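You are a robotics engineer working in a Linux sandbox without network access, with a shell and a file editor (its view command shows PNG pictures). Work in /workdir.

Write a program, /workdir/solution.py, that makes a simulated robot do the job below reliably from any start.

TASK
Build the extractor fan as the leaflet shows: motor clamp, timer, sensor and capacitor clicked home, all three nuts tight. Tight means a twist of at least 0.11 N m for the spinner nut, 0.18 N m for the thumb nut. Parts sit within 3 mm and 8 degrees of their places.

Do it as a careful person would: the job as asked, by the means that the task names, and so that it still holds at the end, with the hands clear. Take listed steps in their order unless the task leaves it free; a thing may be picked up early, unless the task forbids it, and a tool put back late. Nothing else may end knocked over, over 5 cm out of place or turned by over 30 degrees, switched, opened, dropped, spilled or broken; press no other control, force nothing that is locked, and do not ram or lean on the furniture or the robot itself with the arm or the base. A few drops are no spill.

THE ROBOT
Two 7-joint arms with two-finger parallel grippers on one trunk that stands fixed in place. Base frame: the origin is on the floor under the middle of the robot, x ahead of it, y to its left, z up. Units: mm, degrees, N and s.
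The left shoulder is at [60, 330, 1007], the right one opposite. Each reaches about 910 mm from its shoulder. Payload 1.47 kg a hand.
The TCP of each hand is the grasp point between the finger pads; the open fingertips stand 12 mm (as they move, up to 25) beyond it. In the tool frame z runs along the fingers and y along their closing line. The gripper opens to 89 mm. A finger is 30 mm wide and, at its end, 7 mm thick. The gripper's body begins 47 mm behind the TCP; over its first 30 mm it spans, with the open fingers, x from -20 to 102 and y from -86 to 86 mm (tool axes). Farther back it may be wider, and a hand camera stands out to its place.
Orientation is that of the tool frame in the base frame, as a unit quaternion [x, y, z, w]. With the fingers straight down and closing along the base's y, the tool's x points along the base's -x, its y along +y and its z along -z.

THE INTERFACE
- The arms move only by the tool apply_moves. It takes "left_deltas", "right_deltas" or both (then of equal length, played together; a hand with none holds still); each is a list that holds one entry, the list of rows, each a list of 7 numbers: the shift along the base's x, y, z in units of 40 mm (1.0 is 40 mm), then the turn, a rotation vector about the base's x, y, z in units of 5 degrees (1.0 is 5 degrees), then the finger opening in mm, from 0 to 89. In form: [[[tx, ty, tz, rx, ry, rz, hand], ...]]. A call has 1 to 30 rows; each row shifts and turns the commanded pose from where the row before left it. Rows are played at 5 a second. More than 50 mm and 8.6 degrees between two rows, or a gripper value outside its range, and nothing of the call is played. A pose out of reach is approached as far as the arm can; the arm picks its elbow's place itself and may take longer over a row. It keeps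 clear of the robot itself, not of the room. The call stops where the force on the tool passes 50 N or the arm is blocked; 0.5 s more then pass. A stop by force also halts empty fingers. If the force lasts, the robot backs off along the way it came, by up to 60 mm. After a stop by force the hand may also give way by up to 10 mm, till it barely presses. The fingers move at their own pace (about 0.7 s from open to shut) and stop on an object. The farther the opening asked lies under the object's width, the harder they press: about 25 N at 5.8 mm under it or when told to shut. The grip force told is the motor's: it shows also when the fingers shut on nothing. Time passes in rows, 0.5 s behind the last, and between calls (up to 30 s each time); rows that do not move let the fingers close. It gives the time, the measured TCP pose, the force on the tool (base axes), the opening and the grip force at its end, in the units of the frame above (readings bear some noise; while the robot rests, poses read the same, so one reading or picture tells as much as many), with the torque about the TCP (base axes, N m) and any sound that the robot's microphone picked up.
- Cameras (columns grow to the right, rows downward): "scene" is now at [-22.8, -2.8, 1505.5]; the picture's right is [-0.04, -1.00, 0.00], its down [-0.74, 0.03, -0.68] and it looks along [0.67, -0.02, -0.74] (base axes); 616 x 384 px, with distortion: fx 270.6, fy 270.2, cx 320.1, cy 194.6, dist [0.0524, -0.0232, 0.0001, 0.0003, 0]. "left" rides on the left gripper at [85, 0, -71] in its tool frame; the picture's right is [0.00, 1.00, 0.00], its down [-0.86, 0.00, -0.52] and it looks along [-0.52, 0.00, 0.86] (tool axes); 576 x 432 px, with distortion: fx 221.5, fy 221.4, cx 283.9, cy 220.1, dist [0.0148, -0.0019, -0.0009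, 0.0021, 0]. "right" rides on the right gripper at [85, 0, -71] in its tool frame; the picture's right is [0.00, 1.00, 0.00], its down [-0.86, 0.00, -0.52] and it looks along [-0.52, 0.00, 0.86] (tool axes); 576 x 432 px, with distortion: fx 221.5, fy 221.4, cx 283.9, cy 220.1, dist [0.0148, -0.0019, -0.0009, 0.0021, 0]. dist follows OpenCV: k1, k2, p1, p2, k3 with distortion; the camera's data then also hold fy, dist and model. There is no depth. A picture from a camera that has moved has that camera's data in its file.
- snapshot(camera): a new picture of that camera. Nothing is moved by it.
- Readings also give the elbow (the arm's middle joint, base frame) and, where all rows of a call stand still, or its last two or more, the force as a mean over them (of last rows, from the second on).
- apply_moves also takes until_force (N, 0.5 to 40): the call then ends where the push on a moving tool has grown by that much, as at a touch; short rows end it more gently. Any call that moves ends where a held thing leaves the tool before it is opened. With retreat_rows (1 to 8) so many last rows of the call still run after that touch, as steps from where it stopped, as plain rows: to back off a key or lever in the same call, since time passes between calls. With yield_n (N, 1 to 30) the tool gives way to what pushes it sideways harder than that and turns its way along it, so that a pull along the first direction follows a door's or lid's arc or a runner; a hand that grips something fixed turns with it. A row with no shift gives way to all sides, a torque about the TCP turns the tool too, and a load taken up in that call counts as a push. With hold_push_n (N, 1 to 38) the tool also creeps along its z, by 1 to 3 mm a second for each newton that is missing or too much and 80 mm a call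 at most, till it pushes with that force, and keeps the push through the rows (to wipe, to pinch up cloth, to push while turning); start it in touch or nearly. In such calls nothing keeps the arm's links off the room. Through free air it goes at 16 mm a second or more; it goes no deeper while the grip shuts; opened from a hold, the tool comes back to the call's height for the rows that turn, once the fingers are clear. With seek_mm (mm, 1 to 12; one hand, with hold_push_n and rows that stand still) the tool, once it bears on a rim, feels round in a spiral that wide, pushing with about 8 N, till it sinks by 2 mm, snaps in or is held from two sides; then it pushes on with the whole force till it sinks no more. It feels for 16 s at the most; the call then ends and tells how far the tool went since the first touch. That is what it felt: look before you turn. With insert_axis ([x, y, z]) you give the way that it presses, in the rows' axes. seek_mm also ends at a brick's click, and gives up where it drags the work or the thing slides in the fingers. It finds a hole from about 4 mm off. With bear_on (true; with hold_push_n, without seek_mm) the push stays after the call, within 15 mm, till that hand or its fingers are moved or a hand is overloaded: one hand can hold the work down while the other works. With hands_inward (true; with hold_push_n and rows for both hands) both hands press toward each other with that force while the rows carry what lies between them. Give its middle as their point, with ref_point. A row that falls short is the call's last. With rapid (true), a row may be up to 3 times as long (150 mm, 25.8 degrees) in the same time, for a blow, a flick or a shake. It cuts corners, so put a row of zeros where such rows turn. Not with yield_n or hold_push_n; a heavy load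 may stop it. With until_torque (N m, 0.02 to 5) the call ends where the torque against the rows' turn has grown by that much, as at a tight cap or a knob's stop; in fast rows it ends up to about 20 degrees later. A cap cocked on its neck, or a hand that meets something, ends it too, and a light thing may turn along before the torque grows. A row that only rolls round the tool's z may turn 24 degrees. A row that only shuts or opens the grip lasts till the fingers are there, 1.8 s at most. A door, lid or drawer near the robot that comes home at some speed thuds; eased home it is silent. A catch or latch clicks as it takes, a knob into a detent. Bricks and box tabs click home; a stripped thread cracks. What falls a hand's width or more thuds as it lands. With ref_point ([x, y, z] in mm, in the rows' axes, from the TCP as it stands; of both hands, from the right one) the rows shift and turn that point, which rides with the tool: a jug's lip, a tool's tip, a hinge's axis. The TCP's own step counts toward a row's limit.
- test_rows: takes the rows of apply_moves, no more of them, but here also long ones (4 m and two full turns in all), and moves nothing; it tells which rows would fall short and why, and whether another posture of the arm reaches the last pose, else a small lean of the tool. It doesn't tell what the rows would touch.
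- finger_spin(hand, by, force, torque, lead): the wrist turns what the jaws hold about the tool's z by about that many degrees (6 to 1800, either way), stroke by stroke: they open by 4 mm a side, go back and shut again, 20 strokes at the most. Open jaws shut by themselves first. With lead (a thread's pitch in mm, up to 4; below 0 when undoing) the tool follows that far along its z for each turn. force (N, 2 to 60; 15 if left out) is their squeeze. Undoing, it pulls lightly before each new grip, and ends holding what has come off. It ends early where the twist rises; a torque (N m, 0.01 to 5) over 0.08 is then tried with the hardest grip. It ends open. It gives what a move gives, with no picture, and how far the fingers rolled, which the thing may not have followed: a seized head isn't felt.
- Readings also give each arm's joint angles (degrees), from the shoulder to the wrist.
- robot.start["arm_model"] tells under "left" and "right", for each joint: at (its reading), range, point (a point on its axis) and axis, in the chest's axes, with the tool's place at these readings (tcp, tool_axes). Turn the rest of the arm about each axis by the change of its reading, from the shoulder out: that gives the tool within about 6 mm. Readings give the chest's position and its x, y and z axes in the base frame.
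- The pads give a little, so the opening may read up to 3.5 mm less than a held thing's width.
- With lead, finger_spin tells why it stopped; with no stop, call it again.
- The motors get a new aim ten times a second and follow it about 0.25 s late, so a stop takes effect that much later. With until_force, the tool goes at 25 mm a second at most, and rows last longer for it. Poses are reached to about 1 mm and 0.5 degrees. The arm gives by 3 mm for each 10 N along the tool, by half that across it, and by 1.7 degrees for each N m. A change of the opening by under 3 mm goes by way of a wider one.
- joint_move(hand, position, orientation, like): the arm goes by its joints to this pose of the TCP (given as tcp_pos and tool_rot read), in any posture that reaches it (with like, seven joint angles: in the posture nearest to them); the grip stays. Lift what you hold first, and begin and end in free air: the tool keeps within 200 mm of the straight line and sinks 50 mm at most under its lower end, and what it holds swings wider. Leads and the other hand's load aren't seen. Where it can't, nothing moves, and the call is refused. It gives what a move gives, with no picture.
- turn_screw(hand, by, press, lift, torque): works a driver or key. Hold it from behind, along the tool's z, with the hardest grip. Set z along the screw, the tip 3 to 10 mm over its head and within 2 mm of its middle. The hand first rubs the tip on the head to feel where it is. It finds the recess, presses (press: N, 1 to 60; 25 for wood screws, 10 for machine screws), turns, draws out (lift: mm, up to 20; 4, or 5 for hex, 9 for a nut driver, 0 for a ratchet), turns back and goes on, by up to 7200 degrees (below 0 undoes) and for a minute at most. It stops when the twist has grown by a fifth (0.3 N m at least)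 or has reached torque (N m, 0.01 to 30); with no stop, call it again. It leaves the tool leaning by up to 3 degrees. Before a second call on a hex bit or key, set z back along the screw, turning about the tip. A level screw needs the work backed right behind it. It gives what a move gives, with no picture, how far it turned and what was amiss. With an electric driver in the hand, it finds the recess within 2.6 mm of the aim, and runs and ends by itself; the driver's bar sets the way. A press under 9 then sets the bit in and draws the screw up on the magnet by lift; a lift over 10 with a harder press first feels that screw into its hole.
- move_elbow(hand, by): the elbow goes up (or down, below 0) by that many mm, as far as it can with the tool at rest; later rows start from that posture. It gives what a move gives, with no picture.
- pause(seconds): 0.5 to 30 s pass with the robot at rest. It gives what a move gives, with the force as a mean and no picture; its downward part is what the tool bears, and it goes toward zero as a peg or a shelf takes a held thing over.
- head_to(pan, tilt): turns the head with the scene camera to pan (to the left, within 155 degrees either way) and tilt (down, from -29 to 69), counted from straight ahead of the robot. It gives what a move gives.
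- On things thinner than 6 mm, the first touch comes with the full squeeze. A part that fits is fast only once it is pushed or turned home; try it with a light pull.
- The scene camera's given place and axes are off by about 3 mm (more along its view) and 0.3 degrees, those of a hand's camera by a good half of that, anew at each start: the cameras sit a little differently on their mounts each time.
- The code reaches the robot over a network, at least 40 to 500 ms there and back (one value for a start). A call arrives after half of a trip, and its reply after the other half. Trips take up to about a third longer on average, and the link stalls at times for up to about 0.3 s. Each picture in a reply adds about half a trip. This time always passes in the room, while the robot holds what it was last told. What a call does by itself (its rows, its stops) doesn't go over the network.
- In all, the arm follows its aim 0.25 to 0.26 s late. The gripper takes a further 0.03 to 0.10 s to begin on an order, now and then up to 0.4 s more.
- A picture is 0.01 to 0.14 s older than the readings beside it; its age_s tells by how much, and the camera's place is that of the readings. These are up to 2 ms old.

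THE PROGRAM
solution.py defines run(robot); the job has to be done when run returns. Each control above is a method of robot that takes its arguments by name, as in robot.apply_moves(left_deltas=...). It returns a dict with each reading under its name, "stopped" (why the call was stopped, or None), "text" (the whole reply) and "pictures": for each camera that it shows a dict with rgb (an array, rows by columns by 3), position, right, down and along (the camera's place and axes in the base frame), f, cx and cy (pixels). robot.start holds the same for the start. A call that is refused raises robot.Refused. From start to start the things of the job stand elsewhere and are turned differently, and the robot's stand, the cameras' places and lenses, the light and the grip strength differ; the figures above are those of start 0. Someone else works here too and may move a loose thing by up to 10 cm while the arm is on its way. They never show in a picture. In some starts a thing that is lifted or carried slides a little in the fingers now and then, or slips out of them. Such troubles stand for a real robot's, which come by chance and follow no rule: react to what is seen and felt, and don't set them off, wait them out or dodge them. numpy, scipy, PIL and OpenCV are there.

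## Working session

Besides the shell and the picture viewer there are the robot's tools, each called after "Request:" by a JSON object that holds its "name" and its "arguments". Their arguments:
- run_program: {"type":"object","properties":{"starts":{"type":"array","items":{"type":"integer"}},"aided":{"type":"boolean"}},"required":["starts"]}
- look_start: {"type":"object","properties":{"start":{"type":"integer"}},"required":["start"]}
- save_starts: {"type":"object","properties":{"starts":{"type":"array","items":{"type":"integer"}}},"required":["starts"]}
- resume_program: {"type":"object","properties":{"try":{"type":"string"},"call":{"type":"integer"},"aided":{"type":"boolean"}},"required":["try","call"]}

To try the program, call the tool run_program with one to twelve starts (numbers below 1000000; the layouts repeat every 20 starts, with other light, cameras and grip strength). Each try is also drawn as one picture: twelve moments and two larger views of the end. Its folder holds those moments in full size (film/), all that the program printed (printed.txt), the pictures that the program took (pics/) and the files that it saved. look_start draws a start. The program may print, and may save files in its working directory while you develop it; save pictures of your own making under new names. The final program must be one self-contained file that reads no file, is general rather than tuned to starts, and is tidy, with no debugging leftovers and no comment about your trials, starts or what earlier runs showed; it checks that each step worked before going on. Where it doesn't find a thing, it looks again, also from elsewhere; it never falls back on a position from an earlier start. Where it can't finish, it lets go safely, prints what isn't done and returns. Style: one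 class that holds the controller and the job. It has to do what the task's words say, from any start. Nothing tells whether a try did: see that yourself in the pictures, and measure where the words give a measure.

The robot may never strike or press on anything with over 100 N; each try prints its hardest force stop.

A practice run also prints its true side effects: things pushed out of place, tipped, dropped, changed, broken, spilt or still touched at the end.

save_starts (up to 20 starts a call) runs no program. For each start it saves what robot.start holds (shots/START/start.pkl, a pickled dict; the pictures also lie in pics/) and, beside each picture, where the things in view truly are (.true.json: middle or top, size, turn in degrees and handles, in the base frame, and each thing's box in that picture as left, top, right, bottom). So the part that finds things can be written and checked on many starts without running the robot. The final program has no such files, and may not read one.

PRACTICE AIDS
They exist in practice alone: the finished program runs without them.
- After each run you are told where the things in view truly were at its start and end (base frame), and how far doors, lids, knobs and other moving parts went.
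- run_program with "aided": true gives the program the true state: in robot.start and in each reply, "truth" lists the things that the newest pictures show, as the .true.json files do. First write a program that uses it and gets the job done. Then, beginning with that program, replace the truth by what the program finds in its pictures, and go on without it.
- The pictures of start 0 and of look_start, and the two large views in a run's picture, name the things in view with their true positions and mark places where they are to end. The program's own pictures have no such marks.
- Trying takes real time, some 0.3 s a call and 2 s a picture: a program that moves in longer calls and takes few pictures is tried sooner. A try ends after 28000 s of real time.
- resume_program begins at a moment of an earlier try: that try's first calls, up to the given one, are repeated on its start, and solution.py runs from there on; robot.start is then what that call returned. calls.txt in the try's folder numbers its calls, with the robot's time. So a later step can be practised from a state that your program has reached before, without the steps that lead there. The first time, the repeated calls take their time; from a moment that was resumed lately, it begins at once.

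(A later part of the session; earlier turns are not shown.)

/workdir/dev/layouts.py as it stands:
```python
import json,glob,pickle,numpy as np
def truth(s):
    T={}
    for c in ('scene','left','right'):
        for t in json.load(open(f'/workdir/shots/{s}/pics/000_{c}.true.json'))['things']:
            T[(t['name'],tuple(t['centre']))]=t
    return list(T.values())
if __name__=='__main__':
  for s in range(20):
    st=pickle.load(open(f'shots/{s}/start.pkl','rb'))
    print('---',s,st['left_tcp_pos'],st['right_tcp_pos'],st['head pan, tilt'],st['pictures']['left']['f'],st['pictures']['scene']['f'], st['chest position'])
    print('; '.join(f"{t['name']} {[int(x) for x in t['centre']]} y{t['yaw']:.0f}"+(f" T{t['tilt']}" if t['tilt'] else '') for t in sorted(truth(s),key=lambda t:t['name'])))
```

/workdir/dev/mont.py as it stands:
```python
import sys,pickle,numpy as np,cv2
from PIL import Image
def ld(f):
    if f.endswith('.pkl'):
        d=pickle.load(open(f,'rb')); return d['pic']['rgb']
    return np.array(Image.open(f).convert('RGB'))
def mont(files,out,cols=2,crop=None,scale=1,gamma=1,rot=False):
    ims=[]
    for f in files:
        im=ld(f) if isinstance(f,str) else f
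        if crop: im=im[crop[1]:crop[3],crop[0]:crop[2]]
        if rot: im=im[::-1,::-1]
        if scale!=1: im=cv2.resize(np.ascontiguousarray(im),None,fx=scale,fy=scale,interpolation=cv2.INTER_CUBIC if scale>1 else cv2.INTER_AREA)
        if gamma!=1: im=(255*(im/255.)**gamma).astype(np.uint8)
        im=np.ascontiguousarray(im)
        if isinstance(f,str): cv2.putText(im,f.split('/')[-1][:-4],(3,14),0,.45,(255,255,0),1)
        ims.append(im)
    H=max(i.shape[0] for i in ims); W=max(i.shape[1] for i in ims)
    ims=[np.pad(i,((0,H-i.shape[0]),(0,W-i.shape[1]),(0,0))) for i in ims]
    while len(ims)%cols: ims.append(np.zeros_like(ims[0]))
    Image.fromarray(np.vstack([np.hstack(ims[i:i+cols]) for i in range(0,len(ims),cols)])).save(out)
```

```bash
cd /workdir/dev; sed -n 1,420p src/4_builder.py
```

```text
# ---------------------------------------------------------------- the controller and the job

TABLE_HEIGHT, TRAVEL_HEIGHT = 740, 120
PARKED = {"left": tool_pose((330, 480, 1020), 90), "right": tool_pose((330, -480, 1020), -90)}
LOOKOUTS = [(("left", 595, 260), ("right", 595, -330)), (("left", 500, 80), ("right", 520, -520)),
            (("left", 600, 450), ("right", 620, -130))]
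SEAT_LEANS, TABLE_LEANS = (0, 8, 16), (0, 8, 16, 24, 32, 40, 48)
FEELING = [(0, 0), (0, 0), (1.2, 0), (-1.2, 0), (0, 1.2), (0, -1.2), (2.4, 0), (-2.4, 0)]

# One move of a thing: by which hand, held how (the tool in the thing's frame), and to which pose.
Plan = namedtuple("Plan", "name hand pinch grasp goal")


class FanBuilder:
    """Drives the robot and builds the fan. A step that goes wrong raises RuntimeError."""

    def __init__(self, robot):
        self.robot, self.readings = robot, robot.start
        self.opening = dict.fromkeys(SHOULDERS, 89)
        self.bias = {hand: (np.zeros(3), np.eye(3)) for hand in SHOULDERS}
        self.mount = {}          # each hand's camera in its tool frame
        self.level = {}          # what is to be added to the heights that this camera tells
        self.away = set(SHOULDERS)  # the hands that are not parked
        self.table = None        # the cells of the map that lie on the table
        self.loose = {}          # the poses of what stands on the table
        self.fitted = {}         # the poses in the housing of what sits in it
        self.held = None         # the plan of what is in a hand
        self.in_hand = None      # its pose in the tool frame
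        self.snaps = self.pops = 0  # how often a catch was heard to take, and to let go
        self.done = []

    # ------------------------------------------------------------ moving

    def command(self, control, **arguments):
        self.readings = getattr(self.robot, control)(**arguments)
        heard = str(self.readings.get("heard"))
        self.snaps, self.pops = self.snaps + heard.count("snap"), self.pops + heard.count("pop")

    def reading(self, hand):
        frame = pose(self.readings[hand + "_tcp_pos"])
        frame[:3, :3] = Rotation.from_quat(self.readings[hand + "_tool_rot"]).as_matrix()
        return frame

    def tool(self, hand):
        """The tool's pose in the frame in which its camera measures."""
        frame, (shift, turn) = self.reading(hand), self.bias[hand]
        frame[:3, 3] += shift
        frame[:3, :3] = turn @ frame[:3, :3]
        return frame

    def play(self, hand, poses, **options):
        """Leads the tool through the poses, and tells whether a touch stopped it."""
        poses = [self.tool(hand), *poses]
        rows = [[*map(float, (b[:3, 3] - a[:3, 3]) / 40), *map(float, turn_between(a, b) / 5), self.opening[hand]]
                for a, b in zip(poses, poses[1:])]
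        for first in range(0, len(rows), 30):
            self.command("apply_moves", **{hand + "_deltas": [rows[first:first + 30]]}, **options)
            if self.held and self.readings[self.held.hand + "_opening"] < self.held.pinch.width * 0.85 - 2:
                name, self.held, self.in_hand = self.held.name, None, None
                raise RuntimeError(f"the {name} slipped out of the fingers")
            if any("out of reach" in key for key in self.readings):
                raise RuntimeError(f"the {hand} arm fell short")
            if self.readings["stopped"]:
                if "until_force" not in options:
                    raise RuntimeError(f"the {hand} arm was stopped: {self.readings['stopped']}")
                return True
        return False

    def line(self, hand, start, goal, step):
        """Poses from start to goal, turning the way round that the last joint allows."""
        yaws = [bearing(hand, end[:3, 3]) + roll(hand, end) for end in (start, goal)]
        joint = self.readings[hand + "_joint angles"][6] * (1 if hand == "left" else -1)
        if norm(turn_between(start, self.tool(hand))) < 5:
            yaws[0] += 360 * round((180 + joint - roll(hand, start)) / 360)
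        if norm(turn_between(start, goal)) < 5:
            yaws[1] = yaws[0] + wrapped(yaws[1] - yaws[0])
        leans = [pose(yaw=-heading(end)) @ end for end in (start, goal)]
        shift, lean = goal[:3, 3] - start[:3, 3], turn_between(*leans)
        count = int(max(norm(shift) / step, (abs(yaws[1] - yaws[0]) + norm(lean)) / 8)) + 1
        leans[0][:3, 3] = 0
        return [pose(start[:3, 3] + share * shift, yaws[0] + share * (yaws[1] - yaws[0]))
                @ pose(turn=share * lean) @ leans[0] for share in np.arange(1, count + 1) / count]

    def holds(self, hand):
        return self.held is not None and self.held.hand == hand

    def bulk(self, hand):
        """Points on a hand and its load, in the tool frame."""
        load = placed(KINDS[self.held.name].prisms, self.in_hand) if self.holds(hand) else []
        return np.vstack([hand_surface(self.opening[hand])] + [contour(prism, np.zeros(3), 15)[:, :3] for prism in load])

    def route(self, hand, start, goal, step=40):
        """A line, drawn towards the shoulder wherever it is out of reach or near the leaflet."""
        points, poses = self.bulk(hand), [start]
        leaflet = self.prisms(LEAFLET) if LEAFLET in self.loose else []
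        for tool in self.line(hand, start, goal, step):
            back = pose(yaw=bearing(hand, tool[:3, 3]))[:3, 0] * -4
            for _ in range(50):
                if stretch(hand, tool) < FULL_STRETCH and all(
                        distances(prism, carried(tool, points)).min() > 8 for prism in leaflet):
                    break
                tool = pose(back) @ tool
            jump = tool[:3, 3] - poses[-1][:3, 3]
            count = int(norm(jump) / (1.15 * step)) + 1
            poses += [pose(-jump * left / count) @ tool for left in reversed(range(count))]
        return poses[1:]

    def move(self, hand, goal, step=40, **options):
        poses = self.route(hand, self.tool(hand), goal, step)
        return self.play(hand, poses + poses[-1:], **options)

    def above(self, hand, tool):
        """The pose straight over this one in which the hand and its load pass over everything."""
        lowest = carried(tool, np.vstack([hand_surface(0), self.bulk(hand)]))[:, 2].min()
        return raised(tool, max(0, TABLE_HEIGHT + TRAVEL_HEIGHT - lowest))

    def rise(self, hand):
        tool = self.tool(hand)
        top = self.above(hand, tool)
        if top[2, 3] > tool[2, 3] + 5:
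            self.move(hand, top, 25)

    def travel(self, hand, goal):
        """Takes a hand to the place over a goal, once the other hand is out of the way."""
        for other in self.away - {hand}:
            self.park(other)
        self.away.add(hand)
        self.rise(hand)
        if not self.holds(hand):
            self.opening[hand] = 89
        self.move(hand, self.above(hand, goal))

    def park(self, hand):
        self.rise(hand)
        self.move(hand, PARKED[hand])
        self.away.discard(hand)

    def settle(self, hand, goal, point):
        """Comes down in steps that work off the arm's slack, till `point` in the tool is over the goal."""
        for step, height in enumerate((4, 2.5, 1, 0)):
            tool = self.tool(hand)
            shift = (raised(goal, height) - tool @ point)[:3, 3]
            if step and norm(shift[:2]) < 0.6:
                return
            aim = pose(shift) @ tool if step else raised(goal, height) @ inv(point)
            self.play(hand, self.line(hand, tool, aim, 15) + [aim])

    def lower(self, hand, depth, force, step=3):
        """Goes straight down, and tells whether a touch stopped the hand."""
        tool = self.tool(hand)
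        return self.play(hand, self.line(hand, tool, raised(tool, -depth), step), until_force=force)

    def grip(self, hand, opening):
        self.opening[hand] = min(89, round(opening))
        self.play(hand, [self.tool(hand)] * 2)
        return self.readings[hand + "_opening"]

    # ------------------------------------------------------------ seeing

    def prisms(self, name):
        """The prisms of a thing on the table; the housing comes with what sits in it."""
        return placed(self.model(name), self.loose[name])

    def model(self, name):
        inner = self.fitted.items() if name == HOUSING else ()
        return KINDS[name].prisms + [prism for part, seat in inner for prism in placed(PARTS[part].prisms, seat)]

    def load(self):
        if self.held is None:
            return []
        return placed(KINDS[self.held.name].prisms, self.tool(self.held.hand) @ self.in_hand)

    def surroundings(self, position, reach, without=None):
        """The prisms of the things on the table near a position."""
        return [prism for name, frame in self.loose.items()
                if name != without and norm(frame[:2, 3] - position[:2]) < reach + KINDS[name].radius
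                for prism in self.prisms(name)]

    def look(self, hand):
        """A view from a hand's camera; the first one also finds that camera's true place."""
        picture = self.robot.snapshot(camera=hand)["pictures"][hand]
        tool, reading = raised(camera_pose(picture), self.level.get(hand, 0)) @ inv(CAMERA_MOUNT), self.reading(hand)
        self.bias[hand] = tool[:3, 3] - reading[:3, 3], tool[:3, :3] @ reading[:3, :3].T
        opening = self.readings[hand + "_opening"]
        if hand not in self.mount:
            def edges(_, motion):
                lines = pad_edges(opening).reshape(-1, 3, 3) @ tool[:3, :3].T
                lines[:, 0] = carried(motion, lines[:, 0] + tool[:3, 3])
                return lines.reshape(-1, 9), np.full((len(lines), 3), 50.0)

            motion, agreement = align([make_view(picture, tool @ CAMERA_MOUNT, [])], edges, tool,
                                      (3, 3, 3, 0, 0, 0), (8, 6, 3, 2, 1.5, 1.5))
            if agreement > 0.6:
                self.mount[hand] = inv(motion @ tool) @ tool @ CAMERA_MOUNT
        return make_view(picture, tool @ self.mount.get(hand, CAMERA_MOUNT), [(tool, finger_blocks(opening))])

    def measure(self, views, prisms, guess, spread, others, frame=None, radii=(8, 5, 3, 2, 1.5)):
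        """The pose near the guess at which prisms fit the views' edges, and the share that fits."""
        motion, agreement = align(views, lambda view, moved: visible_edges(view, placed(prisms, moved @ guess), others),
                                  guess if frame is None else frame, spread, radii)
        return motion @ guess, agreement

    def refine(self, name, views, shift=4, lift=0):
        """Measures a thing on the table anew, and tells whether it is about where it was."""
        kind, guess = KINDS[name], self.loose[name]
        others = self.surroundings(guess[:3, 3], kind.radius + 60, name) + self.load()
        others += self.prisms(name)[len(kind.prisms):]
        spread = (shift, shift, lift, 0, 0, 0 if kind.period == ROUND else 60 * shift / kind.radius)
        found, agreement = self.measure(views, kind.prisms, guess, spread, others)
        if agreement > 0.4:
            self.loose[name] = found
        return agreement > 0.4

    def review(self, views, focus=None):
        """Checks that the things in sight are where they were, and seeks those that are not."""
        for view in views:
            lay_on_table(view, TABLE_HEIGHT)
        if self.table is None:
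            self.table = table_outline(views)
        free = [view.seen & self.table for view in views]

        def strike_out(prisms):
            for view, usable in zip(views, free):
                usable &= ~covered(prisms, view, TABLE_HEIGHT)

        if self.load():
            strike_out(self.load())
        names = [name for name in sorted(KINDS, key=lambda name: -KINDS[name].radius)
                 if name not in self.fitted and not (self.held and name == self.held.name)]
        for name in [name for name in names if name in self.loose]:
            if max(share_seen(self.prisms(name), *pair, TABLE_HEIGHT) for pair in zip(views, free)) > 0.6:
                score, found = best_match(self.model(name), [self.loose[name]], views, free, TABLE_HEIGHT, 4)
                if name == focus != HOUSING and score > 0.4:
                    score, found = detect(self.model(name), KINDS[name], views, free, TABLE_HEIGHT, [found[:3, 3]])
                if name == focus and score > 0.55:
                    self.loose[name] = found
                if score <= 0.55 and not self.refine(name, views[-2:]):
                    del self.loose[name]
                    continue
            strike_out(self.prisms(name))
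        for name in [name for name in names if name not in self.loose]:
            kind = KINDS[name]
            places = likely_places(kind, views, free, TABLE_HEIGHT, 2 if kind.radius > 100 else 3 if kind.radius > 40 else 7)
            score, found = detect(self.model(name), kind, views, free, TABLE_HEIGHT, places)
            if score > 0.6:
                self.loose[name] = found
                self.refine(name, views[-2:])
                strike_out(self.prisms(name))

    def survey(self, wanted):
        """Looks over the table, from more and more places, till the wanted things are found."""
        if all(name in self.loose for name in wanted):
            return
        for hand in SHOULDERS:
            if hand in self.away:
                self.park(hand)
        self.command("head_to", pan=0, tilt=47)
        picture = self.robot.snapshot(camera="scene")["pictures"]["scene"]
        views = [make_view(picture, camera_pose(picture),
                           [(self.tool(hand), finger_blocks(89) + BODY_BLOCKS) for hand in SHOULDERS])]
        for lookouts in LOOKOUTS:
            for hand, x, y in lookouts:
                self.travel(hand, tool_pose((x, y, TABLE_HEIGHT + 330), 180, 25))
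                views.append(self.look(hand))
            self.review(views[:1] + views[-2:])
            if all(name in self.loose for name in wanted):
                return
        raise RuntimeError("not found: " + ", ".join(name for name in wanted if name not in self.loose))

    # ------------------------------------------------------------ planning

    def strain(self, hand, tool, opening, obstacles):
        """How awkward a pose of the tool is; endless if it is out of reach or meets something."""
        reach, turn = stretch(hand, raised(tool, 35)), abs(roll(hand, tool) - 180)
        if not 230 < reach < FULL_STRETCH - 3 or turn > 145:
            return np.inf
        points = carried(tool, hand_surface(min(89, round(opening))))
        gap = 12
        for prism, low, high in obstacles:
            near = points[((points > low) & (points < high)).all(1)]
            if len(near):
                gap = min(gap, distances(prism, near).min() - (10 if high[2] > TABLE_HEIGHT + 200 else 0))
        return np.inf if gap < 2 else max(0, reach - 600) / 40 + turn / 360 + (12 - gap) ** 2 / 100

    def obstacles(self, place, name=None):
        """The prisms near a place, with boxes round them; of a thing to be held there, only the housing counts."""
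        return boxed(self.surroundings(place[:3, 3], 300, name) + placed(self.model(name) if name == HOUSING else [], place))

    def plan(self, name, start, goal, period, leans):
        """The easiest way to take a thing from start to goal, or to the goal turned by periods."""
        here, there = self.obstacles(start, name), self.obstacles(goal, name)
        least, best = np.inf, None
        for lean, hand, pinch in product(leans, SHOULDERS, KINDS[name].pinches):
            if lean / 16 >= least:
                break
            grasps = {way: grasp_pose(pinch, way, lean) for way in pinch.directions}
            taking = {way: self.strain(hand, start @ grasp, pinch.width + 18, here) for way, grasp in grasps.items()}
            if min(taking.values()) >= least:
                continue
            giving = {way: self.strain(hand, goal @ grasp, pinch.width + 10, there) for way, grasp in grasps.items()}
            for first, last in product(grasps, grasps):
                cost = lean / 16 + taking[first] + giving[last]
                if (last - first) % period == 0 and cost < least:
                    least, best = cost, Plan(name, hand, pinch, grasps[first], goal @ pose(yaw=last - first))
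        return best

    def seat(self, name):
        return self.loose[HOUSING] @ pose(PARTS[name].seat)

    def plan_to_seat(self, name, start):
        return self.plan(name, start, self.seat(name), PARTS[name].period, SEAT_LEANS)

    def free_spots(self, name, start, keep_clear=()):
        """Empty places on the table for a part, the handiest for both its next moves first."""
        radius = PARTS[name].radius
        margin = cv2.distanceTransform(np.pad(self.table, 1).astype(np.uint8), cv2.DIST_L2, 3)[1:-1, 1:-1] * CELL
        spots = map_points(TABLE_HEIGHT)[::8, ::8][margin[::8, ::8] > radius + 35]
        things = [prism for other in self.loose if other != name for prism in self.prisms(other)]
        gap = np.min([distances(prism, spots + (0, 0, 3)) for prism in things + list(keep_clear)], 0) - radius
        cost = np.maximum(0, 60 - gap) / 20 + norm(spots - start[:3, 3], axis=1) / 400
        for end in (start, self.seat(name)):
            shoulder = min(SHOULDERS.values(), key=lambda shoulder: norm(shoulder - end[:3, 3]))
            cost += np.maximum(0, norm((spots - shoulder)[:, :2], axis=1) - 650) / 40
        cost[gap < 12] = np.inf
        while np.isfinite(cost.min()):
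            spot = spots[cost.argmin()]
            cost[norm(spots - spot, axis=1) < 45] = np.inf
            yield pose(spot)

    def plan_relay(self, name, keep_clear=(), onward=True):
        """A move to an empty place, from which the part can go on to its seat."""
        start = self.loose[name]
        for _, spot in zip(range(12), self.free_spots(name, start, keep_clear)):
            plan = self.plan(name, start, spot, ROUND, TABLE_LEANS)
            if plan and (not onward or self.plan_to_seat(name, plan.goal)):
                return plan
        return None

    def in_reach(self, housing):
        """Whether a hand can stand upright over every seat that is still to be worked on."""
        tools = [housing @ tool_pose(np.add(kind.seat, (0, 0, kind.pinches[0].height + 60)), 0)
                 for name, kind in PARTS.items() if name not in self.done]
        return all(min(stretch(hand, tool) for hand in SHOULDERS) < FULL_STRETCH - 8 for tool in tools)

    def in_the_way(self, sweep):
        return [name for name, frame in self.loose.items() if name in PARTS and min(
            distances(prism, raised(frame, 3)[None, :3, 3])[0] for prism in sweep) < PARTS[name].radius + 8]

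    def plan_slide(self):
        """The shortest slide that brings the housing within reach, and the floor that it sweeps."""
        start, least, best = self.loose[HOUSING], np.inf, None
        floor = [Prism(WHITE, box(216, 148), 0, 12)]
        for shift in sorted(product(range(-160, 161, 8), repeat=2), key=norm):
            if norm(shift) >= least:
                break
            goal = pose((*shift, 0)) @ start
            if self.in_reach(pose((*np.multiply(shift, 1 - 6 / max(6, norm(shift))), 0)) @ start) and self.in_reach(goal):
                sweep = [prism for share in np.linspace(0, 1, 5)
                         for prism in placed(floor, pose((*np.multiply(shift, share), 0)) @ start)]
                cost = norm(shift) + 50 * len(self.in_the_way(sweep))
                if cost < least:
                    least, best = cost, (goal, sweep)
        if best is None:
            raise RuntimeError("the housing cannot be brought within reach")
        return best

    # ------------------------------------------------------------ handling

    def hover(self, hand, place, point, lift=0):
        """Brings `point` in the tool over a place in the housing, measures the housing, and gives the view."""
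        for _ in range(4):
            self.survey([HOUSING])
            goal = self.loose[HOUSING] @ place
            self.travel(hand, goal @ inv(point))
            view = self.look(hand)
            self.review([view], HOUSING)
            if HOUSING in self.loose and not self.refine(HOUSING, [view], lift=lift):
                del self.loose[HOUSING]
            if HOUSING in self.loose and norm((self.loose[HOUSING] @ place - goal)[:2, 3]) < 8:
                return view
            if HOUSING in self.loose:
                self.loose[HOUSING] = upright(self.loose[HOUSING], TABLE_HEIGHT)
        raise RuntimeError("the housing could not be measured")

    def find_level(self, hand):
        """Learns from the size at which the housing shows how high a hand's camera truly is."""
        housing = self.loose[HOUSING]
        self.hover(hand, pose(yaw=bearing(hand, housing[:3, 3]) + 180 - heading(housing)), FINGERS_DOWN, 3)
        self.level[hand] = TABLE_HEIGHT - self.loose[HOUSING][2, 3]
        self.loose[HOUSING] = upright(self.loose[HOUSING], TABLE_HEIGHT)

    def take(self, plan):
        """Closes the fingers on a thing on the table, and measures how it sits in them."""
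        name, hand, kind = plan.name, plan.hand, KINDS[plan.name]
        before = self.loose[name]
        if hand not in self.level:
            self.find_level(hand)
        self.travel(hand, before @ plan.grasp)
        view = self.look(hand)
        self.review([view], name)
        if name not in self.loose or norm((self.loose[name] - before)[:2, 3]) > 20:
            raise RuntimeError(f"the {name} is not where it was")
        if not self.refine(name, [view]):
            del self.loose[name]
            raise RuntimeError(f"the {name} could not be measured")
        turn = wrapped(heading(self.loose[name]) - heading(before), kind.period) * (kind.period != ROUND)
        self.loose[name] = pose(self.loose[name][:3, 3], heading(before) + turn)
        goal = self.loose[name] @ plan.grasp
        if np.isinf(self.strain(hand, goal, plan.pinch.width + 14, self.obstacles(self.loose[name], name))):
            raise RuntimeError(f"the {name} has to be taken another way")
        self.opening[hand] = min(89, round(plan.pinch.width + 18))
        clear = max(corners(prism)[:, 2].max() for prism in kind.prisms) - plan.pinch.height + 12
        self.move(hand, raised(goal, clear), 25)
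        if self.move(hand, goal, 5, until_force=5) and self.tool(hand)[2, 3] > goal[2, 3] + 3:
            raise RuntimeError(f"the fingers met something over the {name}")
        if abs(self.grip(hand, 0) - plan.pinch.width) > 3:
            self.grip(hand, plan.pinch.width + 18)
            raise RuntimeError(f"the fingers did not close on the {name}")
        view, tool = self.look(hand), self.tool(hand)
        guess, frame = self.loose.pop(name), upright(tool, TABLE_HEIGHT)
```

```bash
cd /workdir/dev; sed -n 421,900p src/4_builder.py
```

```text
        centred = upright(tool @ inv(plan.grasp), TABLE_HEIGHT)
        guess = pose(frame[:3, 1] * (frame[:3, 1] @ (centred - guess)[:3, 3])) @ guess
        if plan.pinch.directions != ANY:
            guess = pose(guess[:3, 3], heading(centred))
        spin = 3 if plan.pinch.directions == ANY and kind.period != ROUND else 0
        found, _ = self.measure([view], self.model(name), guess, (1.5, 0.15, 0, 0, 0, spin),
                                self.surroundings(guess[:3, 3], 100), pose(guess[:3, 3], heading(tool)), (3, 2, 1.5))
        self.held, self.in_hand = plan, inv(tool) @ found

    def check_hold(self, view):
        """Measures how far the load has slid along the fingers."""
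        tool = self.tool(self.held.hand)
        before, others = tool @ self.in_hand, self.surroundings(tool[:3, 3], 200)
        fits = [self.measure([view], KINDS[self.held.name].prisms, raised(before, -slide), (0, 0, 2, 0, 0, 0),
                             others, radii=(3, 2, 1.5)) for slide in (0, 2.5, 5, 7.5, 10, -2.5)]
        found, agreement = max(fits, key=lambda fit: fit[1] - 0.02 * norm((fit[0] - before)[:3, 3]))
        if agreement > 0.3 and norm((found - before)[:3, 3]) > 1.2:
            self.in_hand = inv(tool) @ found

    def let_go(self, hand):
        """Opens the fingers a little, and tells the pose that the load had."""
        plan, frame = self.held, self.tool(hand) @ self.in_hand
        self.held = self.in_hand = None
        self.grip(hand, plan.pinch.width + 10)
        return frame

    def set_down(self, goal):
        """Stands the load on an empty place of the table."""
        name, hand = self.held.name, self.held.hand
        self.travel(hand, goal @ inv(self.in_hand))
        view = self.look(hand)
        self.review([view])
        self.check_hold(view)
        if min(distances(prism, raised(goal, 3)[None, :3, 3])[0]
               for prism in self.surroundings(goal[:3, 3], 1000)) < PARTS[name].radius + 5:
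            raise RuntimeError(f"the place for the {name} is no longer empty")
        self.move(hand, raised(goal, 25) @ inv(self.in_hand), 25)
        if not self.lower(hand, 32, 3):
            raise RuntimeError(f"the {name} did not meet the table")
        self.loose[name] = upright(self.let_go(hand), TABLE_HEIGHT)
        self.rise(hand)

    def relay(self, plan):
        self.take(plan)
        self.set_down(plan.goal)

    def bring_housing_near(self):
        """Slides the housing by a post till its seats are within reach."""
        goal, sweep = self.plan_slide()
        for name in self.in_the_way(sweep):
            plan = self.plan_relay(name, sweep, False)
            if plan is None:
                raise RuntimeError(f"the {name} cannot be moved out of the housing's way")
            self.relay(plan)
        plan = self.plan(HOUSING, self.loose[HOUSING], goal, 360, TABLE_LEANS)
        if plan is None:
            raise RuntimeError("the housing cannot be taken hold of")
        self.take(plan)
        tool = self.tool(plan.hand)
        shift = (goal - tool @ self.in_hand)[:2, 3]
        self.play(plan.hand, self.line(plan.hand, tool, pose((*shift, 0)) @ tool, 4), until_force=15)
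        self.loose[HOUSING] = upright(self.let_go(plan.hand), TABLE_HEIGHT)
        self.hover(plan.hand, inv(self.loose[HOUSING]) @ self.tool(plan.hand), np.eye(4))

    def insert(self, plan):
        """Lowers the load into its seat, feeling round if it lands on the rim, and lets it go."""
        name, hand, kind = plan.name, plan.hand, PARTS[plan.name]
        seat = pose(kind.seat, kind.period * round(heading(inv(self.loose[HOUSING]) @ plan.goal) / kind.period))

        def goal(height):
            return raised(self.loose[HOUSING] @ seat, height)

        def height():
            return (self.tool(hand) @ self.in_hand - goal(0))[2, 3]

        def home():
            return self.snaps > snaps if kind.clicks else height() < (kind.thread + 3 if kind.thread else 2)

        self.check_hold(self.hover(hand, seat, self.in_hand))
        if np.isinf(self.strain(hand, goal(6) @ inv(self.in_hand), plan.pinch.width + 6, self.obstacles(goal(0)))):
            raise RuntimeError(f"the {name} has to be put in another way")
        self.move(hand, self.above(hand, goal(0) @ inv(self.in_hand)))
        self.move(hand, goal(kind.entry + 10) @ inv(self.in_hand), 5, until_force=4)
        snaps = self.snaps
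        for x, y in FEELING:
            view = self.look(hand)
            self.refine(HOUSING, [view], 2)
            self.check_hold(view)
            offset = pose(pose(yaw=heading(self.tool(hand)))[:3, :3] @ (x, y, 0))
            self.settle(hand, offset @ goal(max(kind.entry + 2.5, height() - 8)), self.in_hand)
            self.lower(hand, height() - kind.thread + 3, 3.5, 2)
            for force in (8, 14, 22):
                if not home() and height() < kind.entry - 1.5:
                    self.lower(hand, height() - kind.thread + 1 + 0.4 * force, force, 1.5)
            if home():
                self.let_go(hand)
                self.fitted[name] = raised(seat, kind.thread)
                return
            self.move(hand, raised(self.tool(hand), max(5, kind.entry + 9 - height())), 5)
        raise RuntimeError(f"the {name} does not go into its seat")

    def screw(self, name):
        """Turns a nut down its thread till it is tight."""
        kind, seat = PARTS[name], self.seat(name)
        hand = min(SHOULDERS, key=lambda hand: stretch(hand, seat @ grasp_pose(kind.pinches[0], 0, 0)))
        grasp = grasp_pose(kind.pinches[0], bearing(hand, seat[:3, 3]) + 180 - heading(seat), 0)

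        def goal(height):
            return raised(self.seat(name), height) @ grasp

        if hand not in self.level:
            self.find_level(hand)
        self.hover(hand, pose(kind.seat), inv(grasp))
        height = self.fitted[name][2, 3] - kind.seat[2]
        self.opening[hand] = round(kind.pinches[0].width + 14)
        self.move(hand, goal(height + 22), 15)
        self.refine(HOUSING, [self.look(hand)], 2)
        self.move(hand, goal(height + 9), 5, until_force=5)
        self.settle(hand, goal(height + 2), np.eye(4))
        self.lower(hand, self.tool(hand)[2, 3] - goal(height)[2, 3], 5)
        for _ in range(7):
            self.command("finger_spin", hand=hand, by=1000, force=15, torque=kind.torque, lead=1.0)
            height = max(0, self.tool(hand)[2, 3] - goal(0)[2, 3])
            self.fitted[name] = pose(np.add(kind.seat, (0, 0, height)))
            if "torque asked for" in str(self.readings["stopped"]):
                if height < kind.thread / 2:
                    self.fitted[name] = pose(kind.seat)
                    return
                self.command("finger_spin", hand=hand, by=-300, force=40, lead=-1.0)
            self.move(hand, goal(height), 5)
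        raise RuntimeError(f"the {name} did not come tight")

    def press(self, name, spots, opening):
        """Pushes a fingertip down on a part, at the handiest of the spots on it that can be reached."""
        housing = self.loose[HOUSING]
        obstacles = boxed(self.surroundings(housing[:3, 3], 300, HOUSING) + placed(KINDS[HOUSING].prisms, housing))
        fingers = [tool_pose((0, side * (opening + 7) / 2 * (opening > 0), fingertip(opening)), yaw)
                   for side in (1, -1) for yaw in (0, 180)]
        ways = [min((self.strain(hand, housing @ spot @ finger, opening, obstacles), hand, number)
                    for hand in SHOULDERS for number, finger in enumerate(fingers)) + (spot,) for spot in spots]
        for strain, hand, number, spot in sorted(ways, key=lambda way: way[0]):
            def goal(height):
                return raised(self.loose[HOUSING] @ spot @ fingers[number], height)

            if np.isinf(strain):
                break
            if hand not in self.level:
                self.find_level(hand)
            self.hover(hand, spot @ fingers[number], np.eye(4))
            self.opening[hand], snaps = opening, self.snaps
            self.move(hand, goal(48), 15)
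            self.refine(HOUSING, [self.look(hand)], 2)
            self.move(hand, goal(22), 5, until_force=4)
            self.settle(hand, goal(14), np.eye(4))
            self.lower(hand, self.tool(hand)[2, 3] - goal(-5)[2, 3], 4, 2)
            reached = self.tool(hand)[2, 3] < goal(2)[2, 3]
            if reached and self.snaps == snaps:
                self.lower(hand, 6, 10, 1.5)
            self.move(hand, raised(self.tool(hand), 25), 5)
            self.rise(hand)
            if reached or self.snaps > snaps:
                return
        raise RuntimeError(f"the {name} could not be pushed home again")

    def relatch(self):
        """Pushes the clicked parts home again for as long as a catch is known to have let go."""
        names = [name for name in self.fitted if PARTS[name].clicks]
        for name in names:
            if self.snaps - self.pops >= len(names):
                return
            top = max(prism.high for prism in PARTS[name].prisms)
            if name != "motor clamp":
                self.press(name, [self.fitted[name] @ pose((0, 0, top), yaw) for yaw in (0, 90)], 0)
            elif "duct ring" not in self.fitted:
                turn = wrapped(heading(self.fitted["impeller"]), 60)
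                self.press(name, [pose(PARTS[name].seat, turn + gap) @ pose((41.5, 0, top))
                                  for gap in (30, 150, 210, 330)], 50)
        if self.snaps - self.pops < len(names):
            raise RuntimeError("a catch has let go and was not heard to take again")

    def confirm(self, name, hand):
        """Looks from above whether a part sits in its seat."""
        view, kind = self.hover(hand, inv(self.loose[HOUSING]) @ self.tool(hand), np.eye(4)), PARTS[name]
        guess = self.loose[HOUSING] @ self.fitted.pop(name)
        found, agreement = self.measure([view], kind.prisms, guess, (1, 1, 0.5, 0, 0, 3 * (kind.period != ROUND)),
                                        self.surroundings(guess[:3, 3], 100))
        self.fitted[name] = inv(self.loose[HOUSING]) @ guess @ pose(yaw=heading(inv(guess) @ found))
        return inv(guess) @ found, agreement

    # ------------------------------------------------------------ the job

    def fit(self, name):
        """Does one step of the leaflet."""
        self.survey([LEAFLET, HOUSING] + [name] * (name not in self.fitted))
        if not self.in_reach(self.loose[HOUSING]):
            self.bring_housing_near()
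        if name not in self.fitted:
            plan = self.plan_to_seat(name, self.loose[name])
            if plan is None:
                plan = self.plan_relay(name)
                if plan is None:
                    raise RuntimeError(f"no way was found to take the {name} to its seat")
                self.relay(plan)
                plan = self.plan_to_seat(name, self.loose[name])
                if plan is None:
                    raise RuntimeError(f"the {name} has to be moved once more")
            self.take(plan)
            self.insert(plan)
            self.confirm(name, plan.hand)
        if PARTS[name].torque:
            self.screw(name)
            self.relatch()

    def recover(self):
        """Frees the hands after a mishap: a load is stood on an empty place."""
        if self.held:
            name, hand = self.held.name, self.held.hand
            if name == HOUSING:
                self.loose[name] = upright(self.let_go(hand), TABLE_HEIGHT)
            else:
                self.rise(hand)
                self.survey([HOUSING])
                start = upright(self.tool(hand) @ self.in_hand, TABLE_HEIGHT)
                for spot in self.free_spots(name, start):
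                    goal = spot @ pose(yaw=heading(start))
                    if np.isfinite(self.strain(hand, goal @ inv(self.in_hand), self.held.pinch.width + 10, self.obstacles(goal))):
                        self.set_down(goal)
                        break
        for hand in self.away:
            self.rise(hand)

    def build(self):
        try:
            self.survey([LEAFLET, HOUSING])
            for name in PARTS:
                for attempt in range(6):
                    try:
                        self.recover()
                        self.fit(name)
                        self.done.append(name)
                        break
                    except (RuntimeError, self.robot.Refused) as mishap:
                        print(f"{name}: {mishap}")
                else:
                    break
            self.recover()
            for hand in list(self.away):
                self.park(hand)
        except (RuntimeError, self.robot.Refused) as mishap:
            print(mishap)
        left = [name for name in PARTS if name not in self.done]
        print("Not done: " + ", ".join(left) if left else "The fan is built.")


def run(robot):
    FanBuilder(robot).build()
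```

```bash
cd /workdir; ls; ls */ | head -60; cat dev/lg.sh dev/res.py dev/lv.py dev/tplan.py; grep -l "slipped" -r --include=log.txt . 
```

```text
__pycache__
dev
pics
runs
shots
solution.py
start0
__pycache__/:
solution.cpython-313.pyc

dev/:
base.py
cam.py
colstat.py
exp1.py
exp2.py
exp3.py
fing.py
fing2.py
fith.py
fith2.py
fitp.py
hooks.py
hpar.pkl
hpar2.pkl
layouts.py
lg.sh
link.py
lv.py
mask89.npy
mk.sh
mont.py
pp.sh
rect.py
res.py
run1.py
run2.py
run3.py
run4.py
run5.py
run6.py
scenes0.png
scenes1.png
src
t.png
t1.py
t2.png
tdet.py
tempty.py
tplan.py
vis.py

pics/:

runs/:
002_start1
003_start2
004_start2
005_start2
006_start2
007_start2
008_start2
009_start2
010_start20
010_start21
010_start23
010_start24
#!/bin/bash
# lg.sh run from to  : log between patterns, shortened
awk "/$2/{f=1} f{print} f&&/$3/{if(n++>=0&&!/$2/)exit}" /workdir/runs/$1*/log.txt | grep -v 'look v.*bias' | sed 's/^ *//; s/, /,/g; s/apply //' | cut -c1-${4:-200}
exec(open('/workdir/dev/lv.py').read().split("if __name__")[0])
def resid(v,P,F,O=[],axis=None):
    """mean offset (mm, outward from the part's middle) of each group of edge points"""
    L,ch=visible_edges(v,placed(P,F),O); s,nn=edge_normals(v,L)
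    nn*=np.sign(((pixels(v,L[:,:3]+.1*L[:,6:])-s)*nn).sum(1))[:,None]
    off,st=edge_offsets(v,s,nn,ch,3); mm=norm(L[:,:3]-v.eye,axis=1)/v.lens['f']*.85
    Fr=pose(F[:3,3],heading(v.d['tool'])); loc=carried(inv(Fr),L[:,:3]); G={}
    for q,o,t,m,n2 in zip(loc,off,st,mm,nn):
        if t<3: continue
        if abs(n2[1])>.75: key=('down',round(q[2]) ,'F' if q[0]<0 else 'B'); val=o*np.sign(n2[1])*m
        elif abs(n2[0])>.85: key=('wide',round(abs(q[1])),''); val=o*np.sign(n2[0])*np.sign(pixels(v,carried(Fr,q[None]))[0,0]-pixels(v,carried(Fr,q[None]*(1,0,1)))[0,0])*m
        else: continue
        G.setdefault(key,[]).append(val)
    return ' '.join('%s%d%s:%.2f'%(k[0][0],k[1],k[2],np.median(x)) for k,x in sorted(G.items()) if len(x)>4)
import sys,glob,pickle,time; sys.path.insert(0,'/workdir/dev')
for f in sorted(glob.glob('/workdir/dev/src/[1234]_*.py')): exec(open(f).read())
from mont import mont
def lv(run,n):
    d=pickle.load(open(glob.glob(f'/workdir/runs/{run}*/v{n:03d}.pkl')[0],'rb')); d['pic']['rgb']=cv2.imdecode(d['pic']['rgb'],1)
    v=make_view(d['pic'],d['camera'],[(d['tool'],finger_blocks(d['opening']))] if d['tool'] is not None else []); v.d=d; v.n=n; return v
def allv(run): return [int(f[-7:-4]) for f in sorted(glob.glob(f'/workdir/runs/{run}*/v???.pkl'))]
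def state(v):
    b=FanBuilder(SimpleNamespace(start={})); d=v.d; b.loose=dict(d['loose']); b.fitted=dict(d['fitted']); b.in_hand=d['in_hand']; b.tool=lambda h:d['tool']
    if d['held']: b.held=Plan(d['held'][0],d['hand'],None,d['held'][1],None)
    if d['table'] is not None: b.table=np.unpackbits(d['table'])[:len(MAP_X)*len(MAP_Y)].reshape(len(MAP_X),-1)>0
    return b
def show(v,crop=(0,0,576,432),s=1,g=.7,pts=None):
    im=cv2.resize(v.lens['rgb'][crop[1]:crop[3],crop[0]:crop[2]],None,fx=s,fy=s,interpolation=cv2.INTER_CUBIC); im=(255*(im/255.)**g).astype(np.uint8)
    if pts is not None:
        for q in pixels(v,pts[:,:3]): cv2.circle(im,tuple(np.round((q-crop[:2]+.5)*s-.5).astype(int)),1,(255,0,0),-1)
    cv2.putText(im,str(v.n),(3,14),0,.5,(255,255,0),1); return im
if __name__=='__main__':
    a=sys.argv; crop=(188,170,388,380) if a[2]=='c' else (0,0,576,432)
    mont([show(lv(a[1],int(n)),crop,2.4 if a[2]=='c' else 1) for n in a[3:]],'/workdir/dev/t.png',4 if a[2]=='c' else 3)
import sys,glob,pickle,time; sys.path.insert(0,'/workdir/dev')
for f in sorted(glob.glob('/workdir/dev/src/[1234]_*.py')): exec(open(f).read())
from layouts import truth
TN={'fan housing':HOUSING,'fan motor':'motor','motor clamp':'motor clamp','timer module':'timer','humidity sensor':'sensor','capacitor':'capacitor','impeller':'impeller','spinner nut':'spinner nut','duct ring':'duct ring','fan grille':'grille','thumb nut':'first thumb nut','fan leaflet':LEAFLET}
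LF={0:(1013,-185,-88),1:(937,-156,-78),3:(949,-96,-86),4:(928,-107,-99),5:(943,-198,-95),8:(993,-54,-100),10:(971,-168,-88),11:(944,-176,-99),13:(927,-56,-89),15:(909,-84,-85),17:(914,-21,-92),19:(988,-86,-95),2:(937,-5,-98)}
def lean(p): return int(round(np.degrees(np.arccos(np.clip(-p.grasp[2,2],-1,1)))))
class Sim(FanBuilder):
    def take(s,p): s.log.append(f"{p.name[:1]+p.name[-3:]}:{p.hand[0]}{lean(p)}"); del s.loose[p.name]
    def relay(s,p): s.take(p); s.loose[p.name]=p.goal; s.log[-1]+='>(%d,%d)'%tuple(p.goal[:2,3]); s.n+=1
    def insert(s,p): s.fitted[p.name]=inv(s.loose[HOUSING])@p.goal
    def survey(s,w): pass
    def confirm(s,*a): pass
    def screw(s,n): pass
    def bring_housing_near(s):
        goal,sweep=s.plan_slide()
        for n in s.in_the_way(sweep): s.relay(s.plan_relay(n,sweep,False))
        p=s.plan(HOUSING,s.loose[HOUSING],goal,360,TABLE_LEANS); s.log.append('SLIDE %s%d %s'%(p.hand[0],lean(p),(goal-s.loose[HOUSING])[:2,3].round())); s.loose[HOUSING]=goal
for st in map(int,sys.argv[1:]):
    b=Sim(SimpleNamespace(start={})); b.log=[]; b.n=0; t0=time.time()
    for t in truth(st):
        n=TN[t['name']]; n='second thumb nut' if n in b.loose else n
        b.loose[n]=pose((*t['centre'][:2],740),t['yaw'])
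    x,y,a=LF.get(st,(940,-100,-90)); b.loose[LEAFLET]=pose((x,y,740),a+90)
    x0=min(f[0,3]-KINDS[n].radius*.8 for n,f in b.loose.items())-20
    P=map_points(740); b.table=(P[...,0]>x0)&(P[...,1]>-750)&(P[...,1]<600)
    try:
        for n in PARTS: b.fit(n); b.done.append(n)
    except RuntimeError as e: b.log.append('FAIL '+str(e))
    print(st,'%.0fs'%(time.time()-t0),b.n,' '.join(b.log),flush=True)
./runs/015_start8/log.txt
./runs/013_start4/log.txt
./runs/011_start42/log.txt
./runs/013_start8/log.txt
./runs/012_start41/log.txt
./runs/012_start40/log.txt
```

```bash
cd /workdir/runs; du -sh .; df -h . | tail -1; for r in 015_start8 013_start4 011_start42 013_start8 012_start41 012_start40; do echo "== $r"; grep -B4 -m2 "slipped" $r/log.txt | cut -c1-260 | grep -v '^--' | head -6; grep -A60 -m1 slipped $r/log.txt | grep -E "CHANGE|TRUTH differs" | head -3; done
```

```text
1020M	.
/dev/vda        252G  2.5G   79G   3% /
== 015_start8
  look v18 left bias [-1.74, -0.42, 1.21]
  measure fan housing [1.34, -0.02, 0.0] [0.0, 0.0, 0.0] 0.71
 >insert Plan(motor left w40 g<0.0 -0.0 36.9 y180.0 t0.0> -> <575.3 -9.5 746.0 y-54.5 t0.0>)
   .19 apply t61 l n6 p[578.5, 244.8, 894.1] F[-0.6, -0.6, 1.1] M-0.01 o0.0 {'stopped': 'stopped in row 6 (left hand): the held thing left the tool; the commanded pose is now the measured one'}
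  !hover RuntimeError('the motor slipped out of the fingers')
 !insert RuntimeError('the motor slipped out of the fingers')
  CHANGE motor None <571.6 247.9 740.0 y-9.6 t0.0>
  TRUTH differs motor [563.00 244.00 770.00] 166.00 0
  CHANGE motor <571.6 247.9 740.0 y-9.6 t0.0> <561.6 245.4 740.0 y-11.2 t0.0>
== 013_start4
  look v120 left bias [1.98, 0.65, 0.69]
  measure fan housing [-0.01, 0.01, 0.0] [0.0, 0.0, -0.0] 0.61
 >set_down <470.0 180.0 740.0 y-15.0 t0.0>
  .121 apply t326 l n6 p[841.9, 252.4, 890.0] F[-0.3, 0.2, 0.3] M-0.02 o0.2 {'stopped': 'stopped in row 6 (left hand): the held thing left the tool; the commanded pose is now the measured one'}
 !set_down RuntimeError('the spinner nut slipped out of the fingers')
!fit RuntimeError('the spinner nut slipped out of the fingers')
  CHANGE spinner nut None <766.9 249.7 740.0 y-0.0 t0.0>
  TRUTH differs spinner nut [764.00 248.00 748.00] 66.00 180
  TRUTH differs spinner nut [764.00 248.00 748.00] 66.00 180
== 011_start42
  look v16 left bias [1.05, -1.16, 0.13]
  measure motor [-0.16, 0.02, 0.0] [0.0, 0.0, -0.0] 0.60
 >insert Plan(motor left w40 g<0.0 -0.0 36.4 y180.0 t0.0> -> <593.5 -59.8 746.0 y8.4 t0.0>)
  .17 apply t58 l n6 p[466.7, 270.2, 897.0] F[0.0, 0.1, 0.1] M0.04 o0.0 {'stopped': 'stopped in row 6 (left hand): the held thing left the tool; the commanded pose is now the measured one', 'stopped in row 6 (left hand)': 'the held thing left the tool; the com
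 !insert RuntimeError('the motor slipped out of the fingers')
!fit RuntimeError('the motor slipped out of the fingers')
  CHANGE motor None <467.4 269.3 740.0 y-1.9 t0.0>
== 013_start8
.150 apply t487 r n3 p[573.1, -7.2, 825.5] F[0.0, 0.1, 0.3] M0.01 o0.0 
look v151 right bias [0.74, -1.05, 0.63]
[{'name': 'fan housing', 'centre': [600.0, 11.0, 787.0], 'size': [216.0, 148.0, 94.0], 'yaw': 35.0, 'tilt': 0, 'foot_top_z': [740.0, 834.0]} {'name': 'fan motor', 'centre': [672.0, -114.0, 770.0], 'size': [40.0, 40.0, 60.0], 'yaw': 125.0, 'tilt': 0, 'foot_top_
 .152 apply t488 r n4 p[572.6, -6.8, 898.4] F[-0.5, 0.0, -0.2] M-0.06 o0.0 
!recover RuntimeError('the impeller slipped out of the fingers')
  File "solution.py", line 690, in move
== 012_start41
  measure sensor [0.73, -0.01, 0.0] [0.0, 0.0, 0.0] 0.71
 >insert Plan(sensor right w34 g<-0.0 -0.0 43.4 y90.0 t0.0> -> <719.9 -206.2 746.0 y175.9 t0.0>)
   .88 apply t194 r n6 p[559.0, -638.7, 900.5] F[0.8, 0.5, 0.3] M0.04 o34.0 
   .89 apply t198 r n16 p[719.1, -206.3, 901.0] F[0.4, -0.3, 0.3] M-0.01 o0.2 {'stopped': 'stopped in row 16 (right hand): the held thing left the tool; the commanded pose is now the measured one', 'heard': 'thud'}
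  !hover RuntimeError('the sensor slipped out of the fingers')
 !insert RuntimeError('the sensor slipped out of the fingers')
  CHANGE sensor None <701.3 -259.3 740.0 y-21.0 t0.0>
== 012_start40
  look v17 right bias [-0.36, -0.84, 0.81]
  measure motor [0.72, 0.05, 0.0] [0.0, 0.0, 0.0] 0.74
 >insert Plan(motor right w40 g<0.0 -0.0 36.9 y180.0 t0.0> -> <685.5 -113.5 746.0 y-1.8 t0.0>)
   .18 apply t57 r n6 p[564.4, 23.0, 893.3] F[0.1, 0.8, 0.5] M-0.02 o0.0 {'stopped': 'stopped in row 6 (right hand): the held thing left the tool; the commanded pose is now the measured one'}
  !hover RuntimeError('the motor slipped out of the fingers')
 !insert RuntimeError('the motor slipped out of the fingers')
  CHANGE motor None <576.5 28.7 740.0 y-30.7 t0.0>
  TRUTH differs timer [644.00 -434.00 758.00] 10.00 0
  TRUTH differs timer [644.00 -434.00 758.00] 10.00 0
```

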